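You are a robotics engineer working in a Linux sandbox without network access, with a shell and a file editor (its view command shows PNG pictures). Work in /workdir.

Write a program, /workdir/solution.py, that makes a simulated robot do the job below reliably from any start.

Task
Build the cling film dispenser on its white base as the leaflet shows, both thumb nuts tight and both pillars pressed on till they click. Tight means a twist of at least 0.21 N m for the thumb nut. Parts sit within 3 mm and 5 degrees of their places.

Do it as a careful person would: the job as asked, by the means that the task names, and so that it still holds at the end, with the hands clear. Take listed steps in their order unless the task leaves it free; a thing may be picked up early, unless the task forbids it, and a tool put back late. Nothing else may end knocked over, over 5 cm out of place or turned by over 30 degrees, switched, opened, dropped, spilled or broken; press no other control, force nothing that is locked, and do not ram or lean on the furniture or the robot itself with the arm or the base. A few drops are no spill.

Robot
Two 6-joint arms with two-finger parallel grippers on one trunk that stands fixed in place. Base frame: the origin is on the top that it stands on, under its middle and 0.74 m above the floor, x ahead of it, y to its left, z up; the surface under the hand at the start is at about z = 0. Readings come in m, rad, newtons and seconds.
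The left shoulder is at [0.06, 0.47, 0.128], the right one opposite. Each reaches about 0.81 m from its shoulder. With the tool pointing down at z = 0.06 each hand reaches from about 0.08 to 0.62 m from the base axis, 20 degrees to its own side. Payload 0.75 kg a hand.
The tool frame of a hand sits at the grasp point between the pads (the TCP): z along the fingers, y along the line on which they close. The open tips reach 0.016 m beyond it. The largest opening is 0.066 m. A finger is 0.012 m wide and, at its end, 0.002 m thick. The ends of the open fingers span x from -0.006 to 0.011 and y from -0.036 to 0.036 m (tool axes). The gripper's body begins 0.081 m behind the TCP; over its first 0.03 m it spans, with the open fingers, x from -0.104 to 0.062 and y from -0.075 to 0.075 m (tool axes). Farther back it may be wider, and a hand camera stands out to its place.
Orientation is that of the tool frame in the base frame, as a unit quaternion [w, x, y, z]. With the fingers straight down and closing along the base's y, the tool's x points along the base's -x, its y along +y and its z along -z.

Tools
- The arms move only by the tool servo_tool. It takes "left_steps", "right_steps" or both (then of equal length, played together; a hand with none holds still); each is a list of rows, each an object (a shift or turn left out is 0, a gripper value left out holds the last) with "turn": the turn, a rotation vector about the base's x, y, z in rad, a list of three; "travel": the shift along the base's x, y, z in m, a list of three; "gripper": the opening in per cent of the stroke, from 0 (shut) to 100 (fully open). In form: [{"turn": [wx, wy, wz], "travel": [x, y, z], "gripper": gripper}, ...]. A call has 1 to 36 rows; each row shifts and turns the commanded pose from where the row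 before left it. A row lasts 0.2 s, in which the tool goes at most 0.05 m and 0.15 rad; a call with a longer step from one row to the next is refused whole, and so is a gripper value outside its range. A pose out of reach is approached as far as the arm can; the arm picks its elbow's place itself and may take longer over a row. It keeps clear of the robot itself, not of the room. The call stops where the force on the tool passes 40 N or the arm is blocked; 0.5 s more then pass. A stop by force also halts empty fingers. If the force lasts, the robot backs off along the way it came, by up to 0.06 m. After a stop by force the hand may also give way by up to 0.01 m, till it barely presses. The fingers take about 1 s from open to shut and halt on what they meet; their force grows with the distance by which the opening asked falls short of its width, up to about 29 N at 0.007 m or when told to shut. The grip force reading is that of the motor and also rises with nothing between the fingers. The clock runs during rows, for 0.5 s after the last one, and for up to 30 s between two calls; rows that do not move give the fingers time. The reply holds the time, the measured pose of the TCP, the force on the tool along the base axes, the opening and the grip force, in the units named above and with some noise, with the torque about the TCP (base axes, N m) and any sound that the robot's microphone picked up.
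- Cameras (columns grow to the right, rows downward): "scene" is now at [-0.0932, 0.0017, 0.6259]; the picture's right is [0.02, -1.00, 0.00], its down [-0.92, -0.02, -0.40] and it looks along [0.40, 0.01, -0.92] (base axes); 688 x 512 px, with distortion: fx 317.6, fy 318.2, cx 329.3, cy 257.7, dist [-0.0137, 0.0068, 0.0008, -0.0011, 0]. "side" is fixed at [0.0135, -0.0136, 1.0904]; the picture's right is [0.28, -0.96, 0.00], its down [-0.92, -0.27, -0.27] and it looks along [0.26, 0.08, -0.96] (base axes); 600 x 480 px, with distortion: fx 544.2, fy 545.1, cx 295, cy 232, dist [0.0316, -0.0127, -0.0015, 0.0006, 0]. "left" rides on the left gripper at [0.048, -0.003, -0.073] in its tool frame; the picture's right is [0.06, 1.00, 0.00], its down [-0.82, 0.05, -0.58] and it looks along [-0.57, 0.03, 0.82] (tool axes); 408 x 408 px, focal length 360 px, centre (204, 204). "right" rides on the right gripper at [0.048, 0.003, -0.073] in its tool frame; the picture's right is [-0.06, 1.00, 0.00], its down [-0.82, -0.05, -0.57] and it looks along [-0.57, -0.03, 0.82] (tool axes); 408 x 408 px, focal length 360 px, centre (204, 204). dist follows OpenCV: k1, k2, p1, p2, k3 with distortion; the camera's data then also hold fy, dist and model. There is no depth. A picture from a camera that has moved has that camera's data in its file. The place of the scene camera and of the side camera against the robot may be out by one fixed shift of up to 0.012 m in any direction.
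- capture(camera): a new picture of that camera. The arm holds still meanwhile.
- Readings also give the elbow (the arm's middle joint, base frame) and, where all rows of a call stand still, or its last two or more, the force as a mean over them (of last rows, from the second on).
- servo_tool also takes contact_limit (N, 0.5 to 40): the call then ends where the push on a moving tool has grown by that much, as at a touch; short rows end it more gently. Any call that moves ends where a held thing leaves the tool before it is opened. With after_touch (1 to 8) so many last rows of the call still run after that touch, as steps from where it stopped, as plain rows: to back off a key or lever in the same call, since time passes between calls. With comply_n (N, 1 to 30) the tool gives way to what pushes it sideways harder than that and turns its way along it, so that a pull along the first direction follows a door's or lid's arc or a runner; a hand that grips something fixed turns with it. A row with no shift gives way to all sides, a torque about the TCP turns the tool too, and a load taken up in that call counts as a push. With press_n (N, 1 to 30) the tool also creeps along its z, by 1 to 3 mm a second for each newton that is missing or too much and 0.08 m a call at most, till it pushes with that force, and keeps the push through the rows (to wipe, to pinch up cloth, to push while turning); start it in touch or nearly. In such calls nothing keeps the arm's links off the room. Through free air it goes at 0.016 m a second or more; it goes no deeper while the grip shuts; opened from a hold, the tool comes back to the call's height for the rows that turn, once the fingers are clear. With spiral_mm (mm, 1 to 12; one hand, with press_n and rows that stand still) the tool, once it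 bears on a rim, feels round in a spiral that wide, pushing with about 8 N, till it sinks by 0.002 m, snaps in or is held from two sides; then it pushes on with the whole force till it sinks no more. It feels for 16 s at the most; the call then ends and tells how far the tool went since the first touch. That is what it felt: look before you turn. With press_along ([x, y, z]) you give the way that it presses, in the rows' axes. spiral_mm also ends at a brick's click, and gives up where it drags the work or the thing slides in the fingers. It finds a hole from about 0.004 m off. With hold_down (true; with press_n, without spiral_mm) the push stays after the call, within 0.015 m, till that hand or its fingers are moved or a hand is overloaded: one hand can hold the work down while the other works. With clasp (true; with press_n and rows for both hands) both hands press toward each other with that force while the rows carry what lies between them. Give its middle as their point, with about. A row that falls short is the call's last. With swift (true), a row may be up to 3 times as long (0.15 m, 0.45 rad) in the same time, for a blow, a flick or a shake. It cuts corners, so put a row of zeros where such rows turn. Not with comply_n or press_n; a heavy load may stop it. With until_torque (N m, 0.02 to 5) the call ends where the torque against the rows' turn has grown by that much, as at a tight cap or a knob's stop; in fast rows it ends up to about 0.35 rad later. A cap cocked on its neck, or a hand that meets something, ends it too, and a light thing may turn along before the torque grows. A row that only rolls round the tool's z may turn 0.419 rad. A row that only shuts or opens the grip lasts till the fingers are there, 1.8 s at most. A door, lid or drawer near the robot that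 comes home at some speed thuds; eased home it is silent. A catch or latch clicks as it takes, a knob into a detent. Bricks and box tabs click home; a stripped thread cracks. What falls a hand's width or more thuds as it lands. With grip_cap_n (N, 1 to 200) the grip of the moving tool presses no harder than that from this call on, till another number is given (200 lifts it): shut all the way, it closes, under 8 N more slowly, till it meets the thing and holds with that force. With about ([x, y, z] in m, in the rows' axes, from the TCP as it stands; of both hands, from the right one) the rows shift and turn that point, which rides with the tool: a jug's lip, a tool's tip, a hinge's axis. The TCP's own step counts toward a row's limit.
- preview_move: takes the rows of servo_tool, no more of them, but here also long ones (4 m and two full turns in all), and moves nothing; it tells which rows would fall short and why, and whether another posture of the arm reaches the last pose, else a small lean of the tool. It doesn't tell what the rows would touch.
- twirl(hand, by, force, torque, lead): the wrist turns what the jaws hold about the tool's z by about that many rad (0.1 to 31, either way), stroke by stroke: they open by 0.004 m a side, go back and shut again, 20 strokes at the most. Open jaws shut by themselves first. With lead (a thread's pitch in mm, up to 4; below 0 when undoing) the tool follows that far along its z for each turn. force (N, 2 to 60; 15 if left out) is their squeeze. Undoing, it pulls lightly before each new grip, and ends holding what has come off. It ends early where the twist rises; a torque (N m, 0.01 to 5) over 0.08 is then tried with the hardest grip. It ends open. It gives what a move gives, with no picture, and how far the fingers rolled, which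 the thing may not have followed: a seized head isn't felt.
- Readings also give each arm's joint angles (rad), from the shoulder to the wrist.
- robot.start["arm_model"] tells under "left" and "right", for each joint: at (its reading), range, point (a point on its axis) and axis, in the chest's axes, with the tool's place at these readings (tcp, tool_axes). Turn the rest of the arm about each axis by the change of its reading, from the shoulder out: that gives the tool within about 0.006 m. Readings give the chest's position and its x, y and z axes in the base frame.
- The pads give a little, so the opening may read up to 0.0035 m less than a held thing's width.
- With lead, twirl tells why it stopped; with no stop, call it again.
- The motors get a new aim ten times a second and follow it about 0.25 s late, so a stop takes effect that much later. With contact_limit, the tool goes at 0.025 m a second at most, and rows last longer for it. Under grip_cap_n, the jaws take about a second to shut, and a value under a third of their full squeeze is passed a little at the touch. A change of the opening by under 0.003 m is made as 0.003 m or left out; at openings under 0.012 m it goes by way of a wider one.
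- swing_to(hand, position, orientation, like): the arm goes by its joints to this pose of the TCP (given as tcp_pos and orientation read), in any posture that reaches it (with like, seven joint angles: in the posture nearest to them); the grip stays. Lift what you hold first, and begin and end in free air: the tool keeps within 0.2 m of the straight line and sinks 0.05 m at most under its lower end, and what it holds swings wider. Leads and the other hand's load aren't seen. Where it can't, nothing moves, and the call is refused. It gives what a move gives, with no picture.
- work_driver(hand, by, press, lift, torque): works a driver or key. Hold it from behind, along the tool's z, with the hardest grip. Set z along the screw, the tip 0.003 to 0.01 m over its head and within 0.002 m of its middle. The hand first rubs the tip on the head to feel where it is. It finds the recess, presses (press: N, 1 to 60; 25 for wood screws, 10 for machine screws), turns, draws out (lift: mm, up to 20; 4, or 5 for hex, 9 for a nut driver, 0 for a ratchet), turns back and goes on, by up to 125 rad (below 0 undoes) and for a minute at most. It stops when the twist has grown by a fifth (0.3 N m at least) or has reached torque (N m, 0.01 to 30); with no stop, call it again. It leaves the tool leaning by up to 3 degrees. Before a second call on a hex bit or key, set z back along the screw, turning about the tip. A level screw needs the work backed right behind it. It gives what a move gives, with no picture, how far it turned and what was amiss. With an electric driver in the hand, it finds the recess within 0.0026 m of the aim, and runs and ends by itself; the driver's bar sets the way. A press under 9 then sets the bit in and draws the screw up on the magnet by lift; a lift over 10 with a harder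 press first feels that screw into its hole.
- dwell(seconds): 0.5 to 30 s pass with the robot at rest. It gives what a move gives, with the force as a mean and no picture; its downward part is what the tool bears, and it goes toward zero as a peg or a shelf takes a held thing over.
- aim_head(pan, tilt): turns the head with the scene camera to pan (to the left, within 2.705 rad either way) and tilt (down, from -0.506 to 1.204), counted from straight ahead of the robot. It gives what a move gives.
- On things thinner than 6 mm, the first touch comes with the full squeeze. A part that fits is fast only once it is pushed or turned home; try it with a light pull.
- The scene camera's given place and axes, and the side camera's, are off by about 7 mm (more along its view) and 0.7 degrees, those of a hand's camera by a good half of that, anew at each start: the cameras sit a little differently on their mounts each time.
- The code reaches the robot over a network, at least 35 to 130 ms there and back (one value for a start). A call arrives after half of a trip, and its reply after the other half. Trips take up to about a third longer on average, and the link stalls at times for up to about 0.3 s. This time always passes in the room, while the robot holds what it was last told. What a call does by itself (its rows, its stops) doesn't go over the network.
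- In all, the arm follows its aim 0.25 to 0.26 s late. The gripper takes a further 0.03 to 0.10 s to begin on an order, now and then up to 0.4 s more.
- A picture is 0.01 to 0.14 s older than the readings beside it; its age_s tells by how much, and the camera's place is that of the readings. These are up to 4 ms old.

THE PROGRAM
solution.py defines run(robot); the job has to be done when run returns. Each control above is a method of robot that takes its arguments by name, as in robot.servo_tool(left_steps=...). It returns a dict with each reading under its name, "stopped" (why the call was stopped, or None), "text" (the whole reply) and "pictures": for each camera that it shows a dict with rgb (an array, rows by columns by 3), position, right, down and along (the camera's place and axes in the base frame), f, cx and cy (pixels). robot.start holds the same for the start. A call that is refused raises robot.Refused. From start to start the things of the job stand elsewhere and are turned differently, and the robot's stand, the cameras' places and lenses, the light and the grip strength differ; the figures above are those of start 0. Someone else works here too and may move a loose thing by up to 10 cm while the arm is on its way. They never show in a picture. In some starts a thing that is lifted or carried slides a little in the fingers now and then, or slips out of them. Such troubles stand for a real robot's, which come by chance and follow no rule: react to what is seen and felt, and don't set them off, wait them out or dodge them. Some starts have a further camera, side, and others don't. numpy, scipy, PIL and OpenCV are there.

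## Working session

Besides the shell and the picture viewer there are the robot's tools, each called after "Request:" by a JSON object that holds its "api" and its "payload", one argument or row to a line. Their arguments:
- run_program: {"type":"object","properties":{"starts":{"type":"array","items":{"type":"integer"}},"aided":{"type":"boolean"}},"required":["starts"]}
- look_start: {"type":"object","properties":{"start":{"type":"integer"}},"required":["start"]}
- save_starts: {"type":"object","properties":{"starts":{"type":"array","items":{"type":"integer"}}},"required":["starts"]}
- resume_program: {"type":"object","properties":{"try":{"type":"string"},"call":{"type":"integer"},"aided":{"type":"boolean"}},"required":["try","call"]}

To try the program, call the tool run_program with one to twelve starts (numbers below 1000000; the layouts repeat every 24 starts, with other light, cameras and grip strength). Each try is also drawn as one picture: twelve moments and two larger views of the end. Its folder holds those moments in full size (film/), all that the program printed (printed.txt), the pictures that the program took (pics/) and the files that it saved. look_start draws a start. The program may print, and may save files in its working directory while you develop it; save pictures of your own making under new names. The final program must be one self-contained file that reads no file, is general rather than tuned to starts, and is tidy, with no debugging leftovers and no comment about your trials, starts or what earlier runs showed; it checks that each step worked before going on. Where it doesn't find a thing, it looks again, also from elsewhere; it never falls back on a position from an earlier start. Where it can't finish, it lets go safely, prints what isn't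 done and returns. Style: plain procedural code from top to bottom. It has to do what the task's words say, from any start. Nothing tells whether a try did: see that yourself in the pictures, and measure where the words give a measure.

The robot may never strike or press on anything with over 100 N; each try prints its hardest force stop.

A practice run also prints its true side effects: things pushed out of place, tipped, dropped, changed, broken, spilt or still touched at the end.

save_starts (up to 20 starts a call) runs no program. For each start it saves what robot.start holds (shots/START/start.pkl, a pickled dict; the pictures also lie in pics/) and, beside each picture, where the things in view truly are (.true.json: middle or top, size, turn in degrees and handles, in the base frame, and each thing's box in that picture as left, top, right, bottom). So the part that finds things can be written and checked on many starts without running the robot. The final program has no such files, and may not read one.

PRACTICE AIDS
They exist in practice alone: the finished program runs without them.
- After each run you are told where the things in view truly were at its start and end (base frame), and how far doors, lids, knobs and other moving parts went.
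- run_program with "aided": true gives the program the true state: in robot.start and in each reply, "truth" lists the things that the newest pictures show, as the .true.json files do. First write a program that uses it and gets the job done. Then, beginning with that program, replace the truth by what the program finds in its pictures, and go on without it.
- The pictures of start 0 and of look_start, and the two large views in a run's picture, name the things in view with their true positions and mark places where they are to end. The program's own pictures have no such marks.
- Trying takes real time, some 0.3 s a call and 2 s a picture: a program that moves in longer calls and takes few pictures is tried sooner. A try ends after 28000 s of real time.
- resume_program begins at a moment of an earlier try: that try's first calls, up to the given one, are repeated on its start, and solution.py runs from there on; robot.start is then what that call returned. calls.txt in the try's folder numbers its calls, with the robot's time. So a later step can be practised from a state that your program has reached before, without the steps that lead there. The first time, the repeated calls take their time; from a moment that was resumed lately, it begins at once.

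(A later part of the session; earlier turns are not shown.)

```bash
cd /workdir && cat src/c_vision.py src/d_arm.py
```

```text
# ---------------------------------------------------------------- pictures

def colour_score(rgb, colour):
    """How much a pixel looks like that colour; a rise of 1 is a clear contrast."""
    r, g, b = rgb[..., 0], rgb[..., 1], rgb[..., 2]
    total = r + g + b + 25
    if colour == 'green':
        return np.clip(((g - (r + b) / 2) / total - 0.01) / 0.11, 0, 1.1)
    if colour in ('orange', 'red'):
        return np.clip(((r - g) / total - 0.02) / 0.17, 0, 1.1 if colour == 'orange' else 2)
    if colour == 'pale':
        return (r - b) / total / 0.12 + np.log(total) / 1.5
    if colour == 'white':
        return np.log(np.minimum(r, b) + 10) / 0.35
    if colour == 'black':
        return -(rgb.max(-1) - rgb.min(-1)) / 35 - total / 250
    return -np.log(total) / 0.2


def colour_mask(rgb, colour):
    """The pixels of that colour in a picture that is balanced on the base's white."""
    r, g, b = rgb[..., 0], rgb[..., 1], rgb[..., 2]
    total = r + g + b + 25
    if colour == 'green':
        return (g - (r + b) / 2) / total > 0.065
    if colour == 'orange':
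        return ((r - g) / total > 0.115) & ((g - b) / total > 0.035)
    if colour == 'red':
        return ((r - g) / total > 0.11) & ((g - b) / total < 0.05)
    if colour == 'black':
        return (b < 125) & (np.abs(b - r) < 12 + 0.14 * b) & (np.abs(g - r) < 10 + 0.1 * b)
    return (np.minimum(r, b) > 115) & (np.abs(b - r) / total < 0.06)


def make_view(picture, T, balance=1.0):
    rgb = cv2.GaussianBlur(picture['rgb'].astype(np.float32), (0, 0), 0.7) * np.float32(balance)
    return {'rgb': rgb, 'T': T, 'focal': np.array([picture['f'], picture.get('fy', picture['f'])]),
            'centre': np.array([picture['cx'], picture['cy']]) - 0.5, 'dist': picture.get('dist'),
            'hidden': np.zeros(rgb.shape[:2], np.uint8)}


def stated_pose(picture):
    u, _, v = np.linalg.svd(np.array([picture['right'], picture['down'], picture['along']]).T)
    return pose(picture['position'], u @ v)


def project(view, points):
    p = (points - view['T'][:3, 3]) @ view['T'][:3, :3]
    xy = p[..., :2] / np.maximum(p[..., 2:], 0.005)
    if view['dist'] is not None:
        k1, k2, p1, p2 = view['dist'][:4]
        x, y = xy[..., 0], xy[..., 1]
        r2 = np.minimum(x * x + y * y, 3.0)
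        scale = 1 + k1 * r2 + k2 * r2 * r2
        xy = np.stack([x * scale + 2 * p1 * x * y + p2 * (r2 + 2 * x * x),
                       y * scale + p1 * (r2 + 2 * y * y) + 2 * p2 * x * y], -1)
    return xy * view['focal'] + view['centre']


def sample(image, pixels):
    pixels = pixels.astype(np.float32)
    return cv2.remap(image, pixels[..., 0], pixels[..., 1], cv2.INTER_LINEAR, borderMode=cv2.BORDER_REPLICATE)


def in_sight(view, pixels):
    height, width = view['hidden'].shape
    u, v = np.round(pixels[..., 0]).astype(int), np.round(pixels[..., 1]).astype(int)
    inside = (u >= 1) & (u < width - 1) & (v >= 1) & (v < height - 1)
    return inside & (view['hidden'][np.clip(v, 0, height - 1), np.clip(u, 0, width - 1)] == 0)


def silhouette(view, pieces, grow=0):
    image = np.zeros_like(view['hidden'])
    for piece in pieces:
        if piece['planes'] is not None:
            corners = np.clip(project(view, piece['points']), -4000, 4000)
            cv2.fillConvexPoly(image, cv2.convexHull(np.round(corners * 8).astype(np.int32)), 1, shift=3)
    return cv2.dilate(image, np.ones((2 * grow + 1,) * 2, np.uint8))


def ray_entry(planes, eye, rays):
    """Where each ray enters a convex solid, in ray lengths; infinite if it misses."""
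    slope = rays @ planes[:, :3].T
    reach = -(planes[:, :3] @ eye + planes[:, 3]) / np.where(slope == 0, 1e-12, slope)
    enter = np.where(slope < 0, reach, -np.inf).max(1)
    leave = np.where(slope >= 0, reach, np.inf).min(1)
    return np.where((enter < leave) & (leave > 0), enter, np.inf)


def outline(view, shape, T, others=(), spacing=5.0):
    """Visible points on the shape's outline: place in the shape, outward normal in the picture, colour."""
    points, normals, colours, tags = [], [], [], []
    eye, axes = view['T'][:3, 3], view['T'][:3, :3]
    for number, piece in enumerate(shape):
        world = apply(T, piece['points'])
        depth = (world - eye) @ axes[:, 2]
        if depth.max() < 0.02:
            continue
        pixels = project(view, world)
        a = cv2.convexHull(pixels.astype(np.float32), returnPoints=False)[:, 0]
        b = np.roll(a, -1)
        along = pixels[b] - pixels[a]
        length = np.linalg.norm(along, axis=1) * (np.minimum(depth[a], depth[b]) > 0.02) + 1e-9
        ends = np.cumsum(length)
        if ends[-1] < 6:
            continue
        at = np.linspace(0, ends[-1], int(np.clip(ends[-1] / spacing, 12, 500)), endpoint=False) + 0.2
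        edge = np.searchsorted(ends, at)
        share = 1 - (ends[edge] - at) / length[edge]
        share = share * depth[a[edge]] / (share * depth[a[edge]] + (1 - share) * depth[b[edge]])
        points.append(piece['points'][a[edge]] * (1 - share[:, None]) + piece['points'][b[edge]] * share[:, None])
        normals.append(np.c_[along[edge, 1], -along[edge, 0]] / length[edge, None])
        colours += [piece['colour']] * len(edge)
        tags.append(np.c_[np.full(len(edge), number), a[edge], b[edge], share])  # DEV
    if not points:
        return np.zeros((0, 3)), np.zeros((0, 2)), np.array([], str)
    points, normals, colours = np.vstack(points), np.vstack(normals), np.array(colours)
    keep = in_sight(view, project(view, apply(T, points)))
    points, normals, colours = points[keep], normals[keep], colours[keep]
    tags = np.vstack(tags)[keep]  # DEV
    rays = apply(T, points) - eye
    rays += normals @ axes[:, :2].T * (rays @ axes[:, 2:]) * 1.2 / view['focal'][0]
    keep = np.ones(len(points), bool)
    for piece in moved(shape, T) + list(others):
        if piece['planes'] is not None:
            entry = ray_entry(piece['planes'], eye, rays)
            keep &= (entry > 0.985) & ((colours != piece['colour']) | np.isinf(entry))
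    view['tags'] = tags[keep]  # DEV
    return points[keep], normals[keep], colours[keep]


def find_edges(view, pixels, normals, colours, span):
    """Along each normal, the offset of the best edge with the right colour inside, and how clear it is."""
    offsets = np.arange(-span - 2, span + 3, dtype=float)
    lines = pixels[:, None] + normals[:, None] * offsets[None, :, None]
    side = normals[:, None, ::-1] * (1, -1)
    rgb = sum(sample(view['rgb'], lines + k * side) for k in (-1, 0, 1)) / 3
    strength = np.linalg.norm(rgb[:, 3:-1] - rgb[:, 1:-3], axis=2)
    contrast = np.zeros_like(strength)
    for colour in set(colours):
        rows = colours == colour
        score = colour_score(rgb[rows], colour)
        contrast[rows] = score[:, :-4] - score[:, 4:]
        if colour == 'line':
            contrast[rows] = score[:, 2:-2] - np.maximum(score[:, :-4], score[:, 4:])
            strength[rows] = 30 * np.maximum(score[:, 2:-2] - (score[:, :-4] + score[:, 4:]) / 2, 0)
    free = in_sight(view, lines)
    contrast = np.clip(contrast, 0, 1) * (free[:, :-4] & free[:, 4:])
    left, middle, right = strength[:, :-2], strength[:, 1:-1], strength[:, 2:]
    clear = np.minimum(middle / 14, 1) * contrast[:, 1:-1] * ((middle >= left) & (middle > right))
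    best = np.argmax(clear * middle ** 0.3 / (1 + (offsets[3:-3] / span) ** 2), axis=1)
    pick = np.arange(len(best)), best
    bend = np.minimum(left[pick] - 2 * middle[pick] + right[pick], -1e-6)
    return offsets[3:-3][best] + np.clip(0.5 * (left[pick] - right[pick]) / bend, -0.5, 0.5), clear[pick]


def fit(view, shape, guess, sigma, others=(), span=12, start=None):
    """The pose near the guess at which the shape's outline lies on the picture's edges.

    Gives the pose, the share of the outline that was found, and the information matrix of the edges."""
    T = guess if start is None else start
    prior = np.diag(1 / np.square(sigma)) if np.ndim(sigma) == 1 else np.linalg.inv(sigma)
    spans = [max(3, int(round(span * 0.7 ** k))) for k in range(12) if span * 0.7 ** k > 1.4]
    for width in spans:
        points, normals, colours = outline(view, shape, T, others)
        if len(points) < 10:
            return guess, 0.0, np.zeros((6, 6))
        pixels = project(view, apply(T, points))
        offset, clear = find_edges(view, pixels, normals, colours, width)
        edges = pixels + normals * offset[:, None]
        slopes = np.stack([np.sum((project(view, apply(nudged(T, 1e-5 * e), points)) - pixels) * normals, 1)
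                           for e in np.eye(6)], 1) / 1e-5
        for scale in (0.7, 0.4, 0.25, 0.25):
            miss = np.sum((edges - project(view, apply(T, points))) * normals, 1)
            weight = clear ** 2 / (1 + (miss / (scale * width)) ** 2) ** 2 / max(1.0, width / 4) ** 2
            information = slopes.T @ (slopes * weight[:, None])
            T = nudged(T, np.linalg.solve(information + prior, slopes.T @ (weight * miss) + prior @ gap(guess, T)))
    view['last'] = (points, normals, colours, edges, clear, miss, T)  # DEV
    return T, float(np.mean((clear > 0.3) & (np.abs(miss) < 1.3))), information



def search(view, shape, rests, inside, around, spots):
    """Slides the shape's silhouette over a colour map near each spot, in each pose it can rest in.

    Gives the best pose and its score: the share filled, less a part of what spills over the outline."""
    def slide(T, reach):
        pixels = project(view, apply(T, corners))
        x, y = np.clip(pixels.min(0) - 4, 0, 2000).astype(int)
        right, bottom = np.minimum(pixels.max(0) + 6, inside.shape[::-1]).astype(int)
        if min(right - x, bottom - y) < 12:
            return -1.0, T
        patch = dict(view, centre=view['centre'] - (x, y), hidden=view['hidden'][y:bottom, x:right])
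        body = silhouette(patch, moved(shape, T))
        border = cv2.dilate(body, np.ones((7, 7), np.uint8)) - cv2.dilate(body, np.ones((3, 3), np.uint8))
        window = np.s_[y:bottom + 2 * reach, x:right + 2 * reach]
        filled, spilt = [cv2.matchTemplate(image[window], np.float32(stamp / (stamp.sum() + 1)), cv2.TM_CCORR)
                         for image, stamp in zip(padded[reach], (body, border))]
        score = filled - 0.6 * spilt
        _, best, _, at = cv2.minMaxLoc(score)
        here = project(view, T[:3, 3])
        slopes = (project(view, T[:3, 3] + MM * np.eye(3)[:2]) - here).T / MM
        return best, nudged(T, np.r_[np.linalg.solve(slopes, np.subtract(at, reach)), np.zeros(4)])

    corners = np.vstack([piece['points'] for piece in shape])
    padded = {reach: [np.pad(np.float32(image), reach) for image in (inside, around)] for reach in (6, 32)}
    tries = []
    for spot in spots:
        u, v = np.round(project(view, np.r_[spot, rests[0][2, 3]])).astype(int)
        if u > -20 and v > -20 and (around[max(v - 32, 0):v + 32, max(u - 32, 0):u + 32] > 0).sum() > 25:
            tries += [slide(pose((*spot, 0)) @ rest, 32) for rest in rests]
    tries.sort(key=lambda entry: -entry[0])
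    tries = [entry for entry in tries if min(norm(entry[1][:2, 3] - spot) for spot in spots) < 0.06]
    return max([slide(slide(T, 6)[1], 6) for _, T in tries[:8]], key=lambda entry: entry[0], default=(0.0, rests[0]))


# ---------------------------------------------------------------- arm model

JOINTS = [0, 1, 3, 4, 5, 6]
SAG = np.array([0, 1.9, 1.5, 14, 6, 0]) * 1e-3
FRICTION = np.array([3.0, 5.2, 8.0, 3.0, 3.0, 3.2]) * 1e-3
LOAD_FRICTION = np.array([0, 0.9, 0, 0, 0, 0]) * 1e-3
# What calibration estimates: the arm's foot (6), the zeros of the last five joints, the camera's seat (6).
ERROR_SIGMA = np.array([15, 15, 2, 3, 3, 30, 7, 7, 45, 45, 70, 0.6, 0.6, 1.0, 3, 3, 3]) * 1e-3
FULL_OPENING, HAND_LENGTH, EASY_REACH, CRUISE = 0.066, 0.2, 0.572, 0.19


def make_arm(robot, side):
    start = robot.start
    model = start['arm_model'][side]
    axes = np.array(model['axis'])[JOINTS]
    u, _, v = np.linalg.svd(np.array(model['tool_axes']).T)
    tcp = pose(np.add(model['tcp'], start['chest position']), u @ v)
    arm = {'robot': robot, 'side': side, 'at': np.array(model['at'])[JOINTS], 'tool': tcp,
           'axes': axes / np.linalg.norm(axes, axis=1)[:, None], 'range': np.array(model['range'])[JOINTS],
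           'points': np.array(model['point'])[JOINTS] + start['chest position'],
           'seat': inv(tcp) @ stated_pose(start['pictures'][side]), 'sightings': [],
           'trim': np.zeros(6), 'width': start[side + '_width'], 'held': None, 'heard': ''}
    arm['q'], arm['aim'] = arm['at'], tcp
    set_errors(arm, np.zeros(ERROR_SIGMA.size))
    return arm


def set_errors(arm, errors):
    shoulder = pose(arm['points'][1])
    arm['errors'], arm['zeros'] = errors, np.r_[0, errors[6:11]]
    arm['foot'] = nudged(shoulder, errors[:6]) @ inv(shoulder)
    arm['camera'] = nudged(arm['seat'], errors[11:])


def chain(arm, q):
    """The tool's pose as the readings give it, its Jacobian, and gravity's torque on each joint."""
    T, axes, points = np.eye(4), np.zeros((6, 3)), np.zeros((6, 3))
    for j in range(6):
        axes[j], points[j] = T[:3, :3] @ arm['axes'][j], apply(T, arm['points'][j])
        R = rot(arm['axes'][j] * (q[j] - arm['at'][j]))
        T = T @ pose(arm['points'][j] - R @ arm['points'][j], R)
    T = T @ arm['tool']
    masses = np.triu(np.tile([0.0, 0.9, 0.9, 0.4, 0.8, 0.0], (6, 1)))
    centres = np.vstack([points[0], (points[1] + points[2]) / 2, points[3:], points[5]])
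    levers = masses @ centres - masses.sum(1)[:, None] * points
    load = 9.81 * (levers[:, 0] * axes[:, 1] - levers[:, 1] * axes[:, 0])
    return T, np.vstack([np.cross(axes, T[:3, 3] - points).T, axes.T]), load


def tool(arm, q=None):
    """Where the tool truly is, now or at these joint readings."""
    return arm['foot'] @ chain(arm, (arm['q'] if q is None else q) + arm['zeros'])[0]


def wrist_offset(arm, T):
    return apply(T, (0, 0, -HAND_LENGTH)) - apply(arm['foot'], arm['points'][1])


def solve(arm, goal, q=None):
    """Joint readings that put the tool at the goal, near q or in the usual posture; None if there are none."""
    if q is None:
        x, y, _ = wrist_offset(arm, goal)
        azimuth = np.arctan2(y, x)
        q = np.array([azimuth, 0.3, 1.4, 0, 1.5, wrap(azimuth - np.arctan2(-goal[1, 0], -goal[0, 0]))])
    goal = inv(arm['foot']) @ goal
    for _ in range(30):
        T, J, _ = chain(arm, q + arm['zeros'])
        miss = gap(goal, T)
        if np.abs(miss).max() < 2e-5:
            return q if ((q > arm['range'][:, 0] + 0.05) & (q < arm['range'][:, 1] - 0.05)).all() else None
        step = np.linalg.solve(J.T @ J + 1e-7 * np.eye(6), J.T @ miss)
        q = q + step / max(1.0, np.abs(step).max() / 0.4)
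    return None


def read(arm, reply):
    """Takes over a reply's readings; the tool's position sharpens the coarse joint angles."""
    side = arm['side']
    q = np.array(reply[side + '_joint angles'])[JOINTS]
    T, J, _ = chain(arm, q)
    A = np.vstack([np.eye(6) / 0.35e-3, J[:3] / 0.08e-3])
    b = np.r_[np.zeros(6), (reply[side + '_tcp_pos'] - T[:3, 3]) / 0.08e-3]
    arm['q'], arm['width'] = q + np.linalg.lstsq(A, b, rcond=None)[0], reply[side + '_width']
    arm['heard'] += reply['text']
    return reply


def pointing(position, yaw=0.0, lean=(0, 0, 0)):
    """The tool pointing down with its camera looking toward yaw, then leaned by a rotation vector."""
    return pose(position, rot(lean) @ rot((0, 0, yaw)) @ np.diag([-1.0, 1.0, -1.0]))


# ---------------------------------------------------------------- motion

def aim_for(arm, q, way):
    """The pose to command so that the soft joints get to q, each moving the given way (-1, 0 or 1)."""
    load = chain(arm, q)[2]
    return nudged(chain(arm, q - SAG * load + way * (FRICTION + LOAD_FRICTION * np.abs(load)))[0], arm['trim'])


def play(arm, aims, opening=None, **options):
    """Commands these poses, one row each; false if the arm was stopped."""
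    rows, last = [], arm['aim']
    for aim in aims:
        step = gap(aim, last)
        parts = int(max(norm(step[:3]) / 0.045, norm(step[3:]) / 0.14)) + 1
        rows += [{'travel': list(step[:3] / parts), 'turn': list(step[3:] / parts)} for _ in range(parts)]
        last = aim
    if opening is not None:
        rows[0]['gripper'] = float(np.clip(100 * opening / FULL_OPENING, 0, 100))
    for first in range(0, len(rows), 36):
        reply = read(arm, arm['robot'].servo_tool(**{arm['side'] + '_steps': rows[first:first + 36]}, **options))
        if reply['stopped']:
            print('STOPPED', reply['stopped'])  # DEV
            arm['aim'] = chain(arm, arm['q'])[0]
            return False
    arm['aim'] = last
    return True


def follow(arm, path, opening=None, learn=0.6):
    """Runs along a path of joint angles, then slackens the joints so that they stay put."""
    steps = np.diff([arm['q'], *path], axis=0)
    ways = np.sign(steps) * (np.abs(steps) > 2e-4)
    aims = [aim_for(arm, q, way) for q, way in zip(path, ways)]
    done = play(arm, aims + aims[-1:] + [aim_for(arm, path[-1], 0)], opening)
    LOG.append(('follow', arm['side'], path[-1] - steps.sum(0), path[-1], arm['q'], ways[-1], arm['trim'].copy(), learn, len(steps)))  # DEV
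    if done:
        short = chain(arm, arm['q'])[1] @ ((path[-1] - arm['q']) * np.abs(ways[-1]))
        arm['trim'] += learn * np.clip(short, -0.015, 0.015)
    return done


def line(arm, q, goal, speed, end=None):
    """Joint angles along a straight line from q to the goal, with a soft start and stop; None if out of reach."""
    end = solve(arm, goal, q) if end is None else end
    if end is None:
        return None
    start, path = tool(arm, q), []
    step = gap(goal, start)
    rows = int(max(norm(step[:3]) / (0.2 * speed), np.abs(end - q).max() / 0.12) * 1.4) + 2
    ramp = 1 - np.cos(np.pi * np.arange(1, rows + 1) / (rows + 0.6))
    for share in ramp / ramp[-1]:
        between = q + share * (end - q)
        T = nudged(start, step * share)
        if np.abs(end - q).max() > 0.8:
            T[:3, :3] = tool(arm, between)[:3, :3]
        exact = solve(arm, T, between)
        path.append(between if exact is None else exact)
    return path


def move(arm, goal, speed=0.08, opening=None, learn=0.5):
    path = line(arm, arm['q'], goal, speed)
    return path is not None and follow(arm, path, opening, learn)


def aloft(arm, T, tucked=False):
    """The pose at cruising height, drawn into easy reach; tucked, also away from the leaflet and the pole."""
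    T = raised(T, max(0.0, CRUISE - T[2, 3]))
    if tucked:
        T[0, 3] = np.clip(T[0, 3], 0.2, 0.39)
    wrist = wrist_offset(arm, T)
    T[:2, 3] -= wrist[:2] * max(0.0, 1 - np.sqrt(EASY_REACH ** 2 - wrist[2] ** 2) / norm(wrist[:2]))
    return T


def travel(arm, goal, opening=None):
    """Goes up, across at cruising height, and down to the goal."""
    here, q, path = tool(arm), arm['q'], []
    step = gap(goal, here)
    if norm(step[:2]) < 0.035 and norm(step[3:]) < 0.25:
        return move(arm, goal, opening=opening)
    legs = [aloft(arm, here), aloft(arm, here, True), aloft(arm, goal, True), aloft(arm, goal), goal]
    for number, leg in enumerate(legs):
        if number == 4 or np.abs(gap(leg, tool(arm, q))).max() > 0.012:
            part = line(arm, q, leg, 0.18, solve(arm, leg) if number == 2 else None)
            if part is None:
                return False
            path, q = path + part, part[-1]
    return follow(arm, path, opening)


def settle(arm, goal, side=0.5 * MM, height=1.5 * MM, angle=0.6 * DEG, point=(0, 0, 0), tries=10):
    """Pulses single joints till a point of the tool is that near its goal."""
    tolerance, urge = np.array([side, side, height, angle, angle, angle]), np.zeros(6)
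    for attempt in range(tries + 1):
        here = tool(arm) @ pose(point)
        miss = gap(goal @ pose(point), here) / tolerance
        if max(norm(miss[:2]), abs(miss[2]), norm(miss[3:])) < 1 + attempt / tries:
            LOG.append(('settle', arm['side'], attempt, miss * tolerance))  # DEV
            return True
        J = chain(arm, arm['q'])[1]
        J[:3] += np.cross(J[3:].T, here[:3, :3] @ point).T
        J /= tolerance[:, None]
        scatter = np.linalg.norm(J, axis=0) * np.array([0.6, 1.5, 2.5, 2.5, 2.5, 2.5]) * 1e-3
        options = []
        for used in np.array(list(np.ndindex(*[2] * 6)))[1:]:
            A = J * used
            step = np.linalg.solve(A.T @ A + 400 * np.eye(6), A.T @ miss)
            options.append((norm(miss - J @ step) ** 2 + 0.5 * norm(scatter * used) ** 2, tuple(step)))
        step, before = np.array(min(options)[1]), arm['q']
        pulse = aim_for(arm, before + step, np.sign(step) * (1 + urge))
        if not play(arm, [pulse, pulse, aim_for(arm, before + step, 0)]):
            return False
        short = (before + step - arm['q']) * np.abs(np.sign(step))
        stuck = np.abs(arm['q'] - before) < 0.3 * np.abs(step)
        urge = np.clip(urge + 0.3 * short * np.sign(step) / FRICTION + 0.1 * stuck, -0.6, 1.0)
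        arm['trim'] += 0.3 * chain(arm, arm['q'])[1] @ np.clip(short, -0.02, 0.02)
    LOG.append(('settle', arm['side'], 99, miss * tolerance))  # DEV
    return False


def set_fingers(arm, opening):
    return play(arm, [arm['aim']] * 3, opening)


def park(arm, opening=None):
    return travel(arm, pointing((0.3, arm['points'][1][1], 0.25)), opening)


def swing(arm, goal):
    """Goes by the joints to a pose in free air; this also makes the commanded pose known."""
    x, y, z, w = Rotation.from_matrix(goal[:3, :3]).as_quat()
    read(arm, arm['robot'].swing_to(hand=arm['side'], position=list(goal[:3, 3]), orientation=[w, x, y, z]))
    arm['aim'], arm['trim'] = goal, np.zeros(6)
```

```bash
cd /workdir && cat src/e_scene.py src/f_hand.py src/g_plan.py
```

```text
# ---------------------------------------------------------------- finding things with the scene camera

BASE_TOP = 10 * MM
COUNTS = {'ring': 1, 'bracket': 2, 'pillar': 2, 'nut': 2, 'rod': 2, 'film': 1, 'roller': 2}
REST_HEIGHT = {'ring': 14, 'bracket': 0, 'pillar': 0, 'nut': 0, 'rod': 26, 'film': 37, 'roller': 26}
REST_YAWS = {'bracket': range(0, 360, 12), 'pillar': [0], 'nut': [0], 'rod': range(0, 180, 5)}
TABLE_SPOTS = [(x, y) for x in np.arange(0.02, 0.6, 0.08) for y in np.arange(-0.56, 0.57, 0.08)]


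def solids(things):
    return [piece for thing in things for piece in moved(SHAPES[thing['kind']], thing['T'])]


def white_balance(view, base):
    """The factors that make the base's face a neutral grey of 200."""
    face = np.array(block(np.linspace(-0.11, 0.11, 15), np.linspace(-0.15, 0.15, 21), [0]))
    pixels = project(view, apply(base, face))
    pixels = pixels[in_sight(view, pixels)]
    return 200 / np.percentile(sample(view['rgb'], pixels[None])[0], 70, axis=0)


def find_base(picture):
    """The base's pose, and the scene camera's error and white balance as the base shows them; or None."""
    stated = stated_pose(picture)
    view = make_view(picture, stated)
    red, blue = view['rgb'][..., 0], view['rgb'][..., 2]
    pale = ((red > 0.85 * blue) & (red > 0.6 * np.percentile(red, 98))).astype(np.float32)
    rests = [flat(0, 0, BASE_TOP, yaw * DEG) for yaw in range(-18, 19, 6)]
    score, guess = search(view, SHAPES['base'][:1], rests, pale, pale, [s for s in TABLE_SPOTS if s[0] < 0.4])
    T, share, _ = fit(view, SHAPES['base'], guess, [0.02, 0.02, 0.015, 0.015, 0.015, 0.1], span=10)
    if score < 0.6 or share < 0.6:
        return None
    base = flat(*T[:2, 3], BASE_TOP, yaw_of(T))
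    return base, inv(stated) @ base @ inv(T) @ stated, white_balance(view, T)


def find_leaflet(view, base):
    pale = colour_mask(view['rgb'], 'pale').astype(np.float32) * (1 - silhouette(view, moved(SHAPES['base'], base)))
    guesses = [flat(base[0, 3] + 0.16, base[1, 3] + y) for y in np.arange(-0.24, 0.2, 0.03)]
    fits = [fit(view, SHAPES['leaflet'], guess, [0.02, 0.03, 1e-3, 1e-3, 0.02, 0.1], span=14) for guess in guesses]
    return max(fits, key=lambda entry: entry[1])[0]


def find_things(view, kind, count, known):
    """Up to so many things of a kind that lie loose, apart from the known ones."""
    shape, found = SHAPES[kind], []
    colour = shape[0]['colour']
    mask = colour_mask(view['rgb'], colour).astype(np.float32)
    rests = [flat(0, 0, REST_HEIGHT[kind] * MM, yaw * DEG) for yaw in REST_YAWS.get(kind, range(0, 180, 10))]
    while len(found) < count:
        alike = [thing for thing in known + found if thing['kind'] != 'base' or colour in ('pale', 'white')]
        taken = silhouette(view, solids(alike), grow=1)
        score, guess = search(view, shape, rests, mask * (1 - 0.75 * taken), mask * (1 - taken), TABLE_SPOTS)
        LOG.append(('search', kind, score))  # DEV
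        if score < 0.42:
            break
        T = fit(view, shape, guess, [0.005, 0.005, 1e-3, 1e-3, 1e-3, 0.1], solids(known + found), span=5)[0]
        found.append({'kind': kind, 'T': T})
    return found


# ---------------------------------------------------------------- measuring with the hand cameras

def hand_view(arm):
    """A new picture from the hand, placed by the calibrated arm, with the fingers masked."""
    picture = arm['robot'].capture(camera=arm['side'])['pictures'][arm['side']]
    view = make_view(picture, arm['camera'])
    view['hidden'] = silhouette(view, finger_shape(arm['width']), grow=4)
    view['T'] = tool(arm) @ arm['camera']
    return view


def best_fit(view, shape, guess, sigma, others, span, steps):
    """The best of several fits, each begun a step away from the guess."""
    fits = [fit(view, shape, guess, sigma, others, span, nudged(guess, np.array(step, float))) for step in steps]
    best = max(fits, key=lambda entry: entry[1])
    fit(view, shape, guess, sigma, others, 3, best[0])  # DEV
    return best


def star(reach, turn=0.0):
    steps = [(0, 0), (reach, 0), (-reach, 0), (0, reach), (0, -reach)][:5 if reach else 1]
    return [(x, y, 0, 0, 0, a) for x, y in steps for a in sorted({0.0, turn, -turn})]


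def calibrate(arm, base):
    """Finds the arm's errors that bring all its sightings of the base into agreement."""
    def residuals(errors):
        set_errors(arm, errors)
        return np.concatenate([root @ gap(tool(arm, q) @ arm['camera'] @ seen, base) for q, seen, root in arm['sightings']])

    errors = arm['errors']
    for _ in range(4):
        miss = residuals(errors)
        J = np.array([(residuals(errors + 1e-6 * e) - miss) / 1e-6 for e in np.eye(errors.size)]).T
        misfit = np.sum(miss.reshape(-1, 6) ** 2, axis=1)
        weight = np.repeat(1 / (1 + misfit / (4 * np.median(misfit) + 20)) ** 2, 6)
        errors = errors - np.linalg.solve(J.T @ (J * weight[:, None]) + np.diag(ERROR_SIGMA ** -2),
                                          J.T @ (weight * miss) + errors / ERROR_SIGMA ** 2)
    set_errors(arm, errors)
    return np.sum(residuals(errors).reshape(-1, 6) ** 2, axis=1)


def sight_base(cell, arm, view, others=()):
    """Measures the base in a hand's picture and sharpens that arm's calibration by it."""
    base, known = cell['base'], len(arm['sightings'])
    steps, span = (star(0.015, 0.07), 30) if known < 2 else (star(0.006), 20) if known < 5 else (star(0), 8)
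    doubt = np.array([0.02] * 3 + [0.06] * 3) / (1 if known < 5 else 5)
    T, share, information = best_fit(view, SHAPES['base'], base, doubt, others, span, steps)
    SHOW(view, 'base %.2f' % share)  # DEV
    print('  base', arm['side'], '%.2f' % share, gap(T, base)[:3] * 1000, gap(T, base)[3:] / DEG)  # DEV
    if share < 0.7:
        return False
    noise = np.linalg.inv(4 * information + 1e-3 * np.eye(6)) + np.diag([0.3 * MM] * 3 + [1.5e-3] * 3) ** 2
    arm['sightings'].append((arm['q'], inv(view['T']) @ T, np.linalg.cholesky(np.linalg.inv(noise)).T))
    arm['misfit'] = calibrate(arm, base)
    view['T'] = tool(arm) @ arm['camera']
    return True


def seat_camera(arm):
    """Finds where the camera sits on the hand from how it sees the fingers."""
    view = make_view(arm['robot'].capture(camera=arm['side'])['pictures'][arm['side']], arm['seat'])
    T, share, _ = best_fit(view, finger_shape(arm['width']), np.eye(4), [3 * MM] * 3 + [6e-3] * 3, (), 30, star(4 * MM))
    SHOW(view, 'fingers %.2f' % share)  # DEV
    if share > 0.7:
        arm['seat'] = pose((-1.1 * MM, 0, 0), rot((0, 2e-3, 0))) @ inv(T) @ arm['seat']
        set_errors(arm, arm['errors'])
    return share > 0.7


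def learn_arm(cell, arm):
    """Looks at the base from several sides till the arm's errors are known."""
    sign = np.sign(arm['points'][1][1])
    vantages = [(0.03, 0.09, 0.30, -50, 0), (-0.06, 0.08, 0.22, -130, 8), (0.05, 0.12, 0.20, -80, -8),
                (-0.06, 0.06, 0.21, 0, 10), (0.04, 0.12, 0.21, 50, 0), (-0.07, 0.03, 0.19, -40, -12),
                (0.05, 0.13, 0.18, 5, 12), (-0.05, 0.1, 0.26, -90, 0), (0.0, 0.1, 0.26, 20, 0)]
    seated = False
    for x, y, distance, yaw, lean in vantages:
        T = pointing((0, 0, 0), sign * yaw * DEG, (0, lean * DEG, 0))
        camera = T @ arm['seat']
        T[:3, 3] = apply(cell['base'], (x, sign * y, 0)) - camera[:3, 2] * distance - camera[:3, 3]
        T[2, 3] = max(T[2, 3], 0.11)
        T[:2, 3] = aloft(arm, T, True)[:2, 3]
        path = line(arm, arm['q'], T, 0.18, solve(arm, T)) if arm['sightings'] else None
        if (follow(arm, path) if path else travel(arm, T, FULL_OPENING)):
            seated = seated or seat_camera(arm)
            if seated and sight_base(cell, arm, hand_view(arm)) and np.sum(arm['misfit'] < 40) >= 7:
                break
    print(arm['side'], 'errors', arm['errors'] * 1000, 'misfit', arm.get('misfit'))  # DEV
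    return len(arm['sightings']) >= 5 and park(arm)


def locate(cell, arm, thing, doubt):
    """Measures a resting thing from the hand; false if it is not where it was thought to be."""
    view, T = hand_view(arm), thing['T']
    others = solids([other for other in cell['things'] if other is not thing])
    sigma = np.array([doubt, doubt, 1.2 * MM, 0.01, 0.01, 15 * doubt])
    steps = star(doubt) + [(*(T[:3, 0] * k * doubt), 0, 0, 0) for k in (-2, 2)]
    if thing['kind'] == 'nut':
        sigma[5], steps = 1.0, star(doubt, 15 * DEG)
    found, share, information = best_fit(view, SHAPES[thing['kind']], T, sigma, others, 16, steps)
    spread = np.sqrt(np.diag(np.linalg.inv(information + np.diag(sigma ** -2))))
    SHOW(view, 'locate %s %.2f' % (thing['kind'], share))  # DEV
    print('  locate', thing['kind'], '%.2f' % share, gap(found, T)[:3] * 1000, gap(found, T)[3:] / DEG, 'sd', spread[:3] * 1000)  # DEV
    if share < 0.55 or spread[:2].max() > 1.5 * MM:
        return False
    thing['T'] = found
    return True


def measure_held(cell, arm, view):
    """Measures how the thing lies in the fingers; false if it can't be made out."""
    thing, here = arm['held'], tool(arm)
    guess = here @ arm['grasp']
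    twist = (15 if thing['kind'] == 'nut' else 2) * DEG
    lever = np.kron(np.eye(2), here[:3, :3])
    lever[:3, 3:] = np.cross(here[:3, :3].T, guess[:3, 3] - here[:3, 3]).T
    sigma = lever @ np.diag(np.array([2.5 * MM, 0.7 * MM, 2.5 * MM, 0.8 * DEG, 3 * DEG, twist]) ** 2) @ lever.T
    steps = [lever @ (x * MM, 0, z * MM, 0, 0, 0) for x, z in ((0, 0), (4, 0), (-4, 0), (0, 5))]
    T, share, information = best_fit(view, SHAPES[thing['kind']], guess, sigma, (), 18, steps)
    SHOW(view, 'held %s %.2f' % (thing['kind'], share))  # DEV
    g = gap(inv(here) @ T, arm['grasp'])  # DEV
    print('  held', thing['kind'], '%.2f' % share, g[:3] * 1000, g[3:] / DEG, 'sd', np.sqrt(np.diag(np.linalg.inv(information + np.linalg.inv(sigma)))) * 1000, 'w %.1f' % (arm['width'] * 1000))  # DEV
    if share < 0.45:
        return False
    arm['grasp'] = inv(here) @ T
    return True


# ---------------------------------------------------------------- choosing grips

THICKNESS = {'bracket': 6, 'nut': 29, 'pillar': 20, 'ring': 10, 'rod': 13, 'roller': 24, 'film': 60}
ENTRY = {'bracket': 21.2, 'nut': 15.2, 'pillar': 13.7, 'ring': 13, 'rod': 17.5, 'roller': 28, 'film': 10}
LYING = ('rod', 'roller', 'film')


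def grips(kind):
    """Ways to hold a thing: the tool's pose in the thing's frame."""
    point = {'bracket': (0, 0, 72), 'nut': (0, 0, 20), 'pillar': (0, 0, 36), 'ring': (0, 45, 11),
             'rod': (0, 0, 6), 'roller': (0, 0, 6), 'film': (0, 0, 4)}[kind]
    leans = {'nut': [0], 'pillar': [0, -12, 12], 'ring': [0, -10, 10]}.get(kind, [0, -10, 10, -20, 20, -28, 28])
    yaws = (0, np.pi) if kind in ('bracket', 'ring') else (0,)
    return [pointing(np.array(point) * MM, yaw, (0, lean * DEG, 0)) for yaw in yaws for lean in leans]


def symmetries(kind):
    """Turns that leave a thing looking the same."""
    if kind in LYING:
        return [flat(0, 0, 0, yaw) @ pose(axes=rot((roll * DEG, 0, 0))) for yaw in (0, np.pi) for roll in (0, -10, 10, -20, 20)]
    return [flat(0, 0, 0, yaw * DEG) for yaw in range(0, 360, {'bracket': 360, 'ring': 180}.get(kind, 15))]


def hand_points(opening):
    """Points on the fingers, the camera and the gripper's body, in the tool's frame."""
    points = []
    for finger in finger_shape(opening):
        tip, root = finger['points'][:4], finger['points'][[6, 7, 4, 5]]
        points += [tip + share * (root - tip) for share in np.linspace(0, 1, 13)]
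        points += [(tip + share * (root - tip)).mean(0)[None] for share in np.linspace(0, 1, 13)]
    points.append(np.array(block(np.linspace(-104, 62, 15), np.linspace(-75, 75, 13), (-78, -125))) * MM)
    points.append(np.array(block((30, 48, 66), (-22, -7, 7, 22), (-58,))) * MM)
    points.append(np.array(block((-24, 0, 24), np.linspace(-opening / MM / 2 - 28, opening / MM / 2 + 28, 9), (-60,))) * MM)
    return np.vstack(points)


def clearance(points, obstacles):
    least = points[:, 2].min()
    low, high = points.min(0) - 0.02, points.max(0) + 0.02
    for piece in obstacles:
        if piece['planes'] is not None and (piece['points'].max(0) > low).all() and (piece['points'].min(0) < high).all():
            least = min(least, (points @ piece['planes'][:, :3].T + piece['planes'][:, 3]).max(1).min())
    return least


def awkwardness(arm, T, rise, points, obstacles):
    """How bad a pose is for the tool that comes down on it from that high; infinite if it won't do."""
    stretch = norm(wrist_offset(arm, raised(T, rise)))
    q = solve(arm, T) if stretch < 0.592 else None
    if q is None or abs(q[5]) > 2.7:
        return np.inf
    room = min(clearance(apply(raised(T, height), points), obstacles) for height in (0, 0.02, 0.06))
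    if room < 0.5 * MM:
        return np.inf
    tilt = np.arccos(min(1.0, -T[2, 2]))
    return ((tilt / 0.3) ** 2 + (max(0.0, stretch - 0.55) / 0.02) ** 2 + 0.15 * q[5] ** 2
            + 6 * max(0.0, 1 - room / 0.012) ** 2)


def open_for(kind, spare):
    return min(FULL_OPENING, (THICKNESS[kind] + 2 * spare) * MM)


def best_turn(arm, kind, T, grip, spare, obstacles):
    """The best of a thing's equal poses for this grip, and its cost."""
    points = hand_points(open_for(kind, spare))
    options = [(awkwardness(arm, T @ turn @ grip, 0.035, points, obstacles), T @ turn) for turn in symmetries(kind)]
    return min(options, key=lambda entry: entry[0])


def plan_carry(cell, arm, thing, start, end):
    """The easiest way for this arm to take a thing from one pose to another: cost, grip, and the two poses."""
    kind = thing['kind']
    obstacles = solids([other for other in cell['things'] if other is not thing])
    plans = [(np.inf, None, start, end)]
    for grip in grips(kind):
        putting, there = best_turn(arm, kind, end, grip, 3, obstacles)
        if putting < min(plan[0] for plan in plans):
            taking, here = best_turn(arm, kind, start, grip, 7, obstacles)
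            plans.append((putting + taking, grip, here, there))
    return min(plans, key=lambda plan: plan[0])
```

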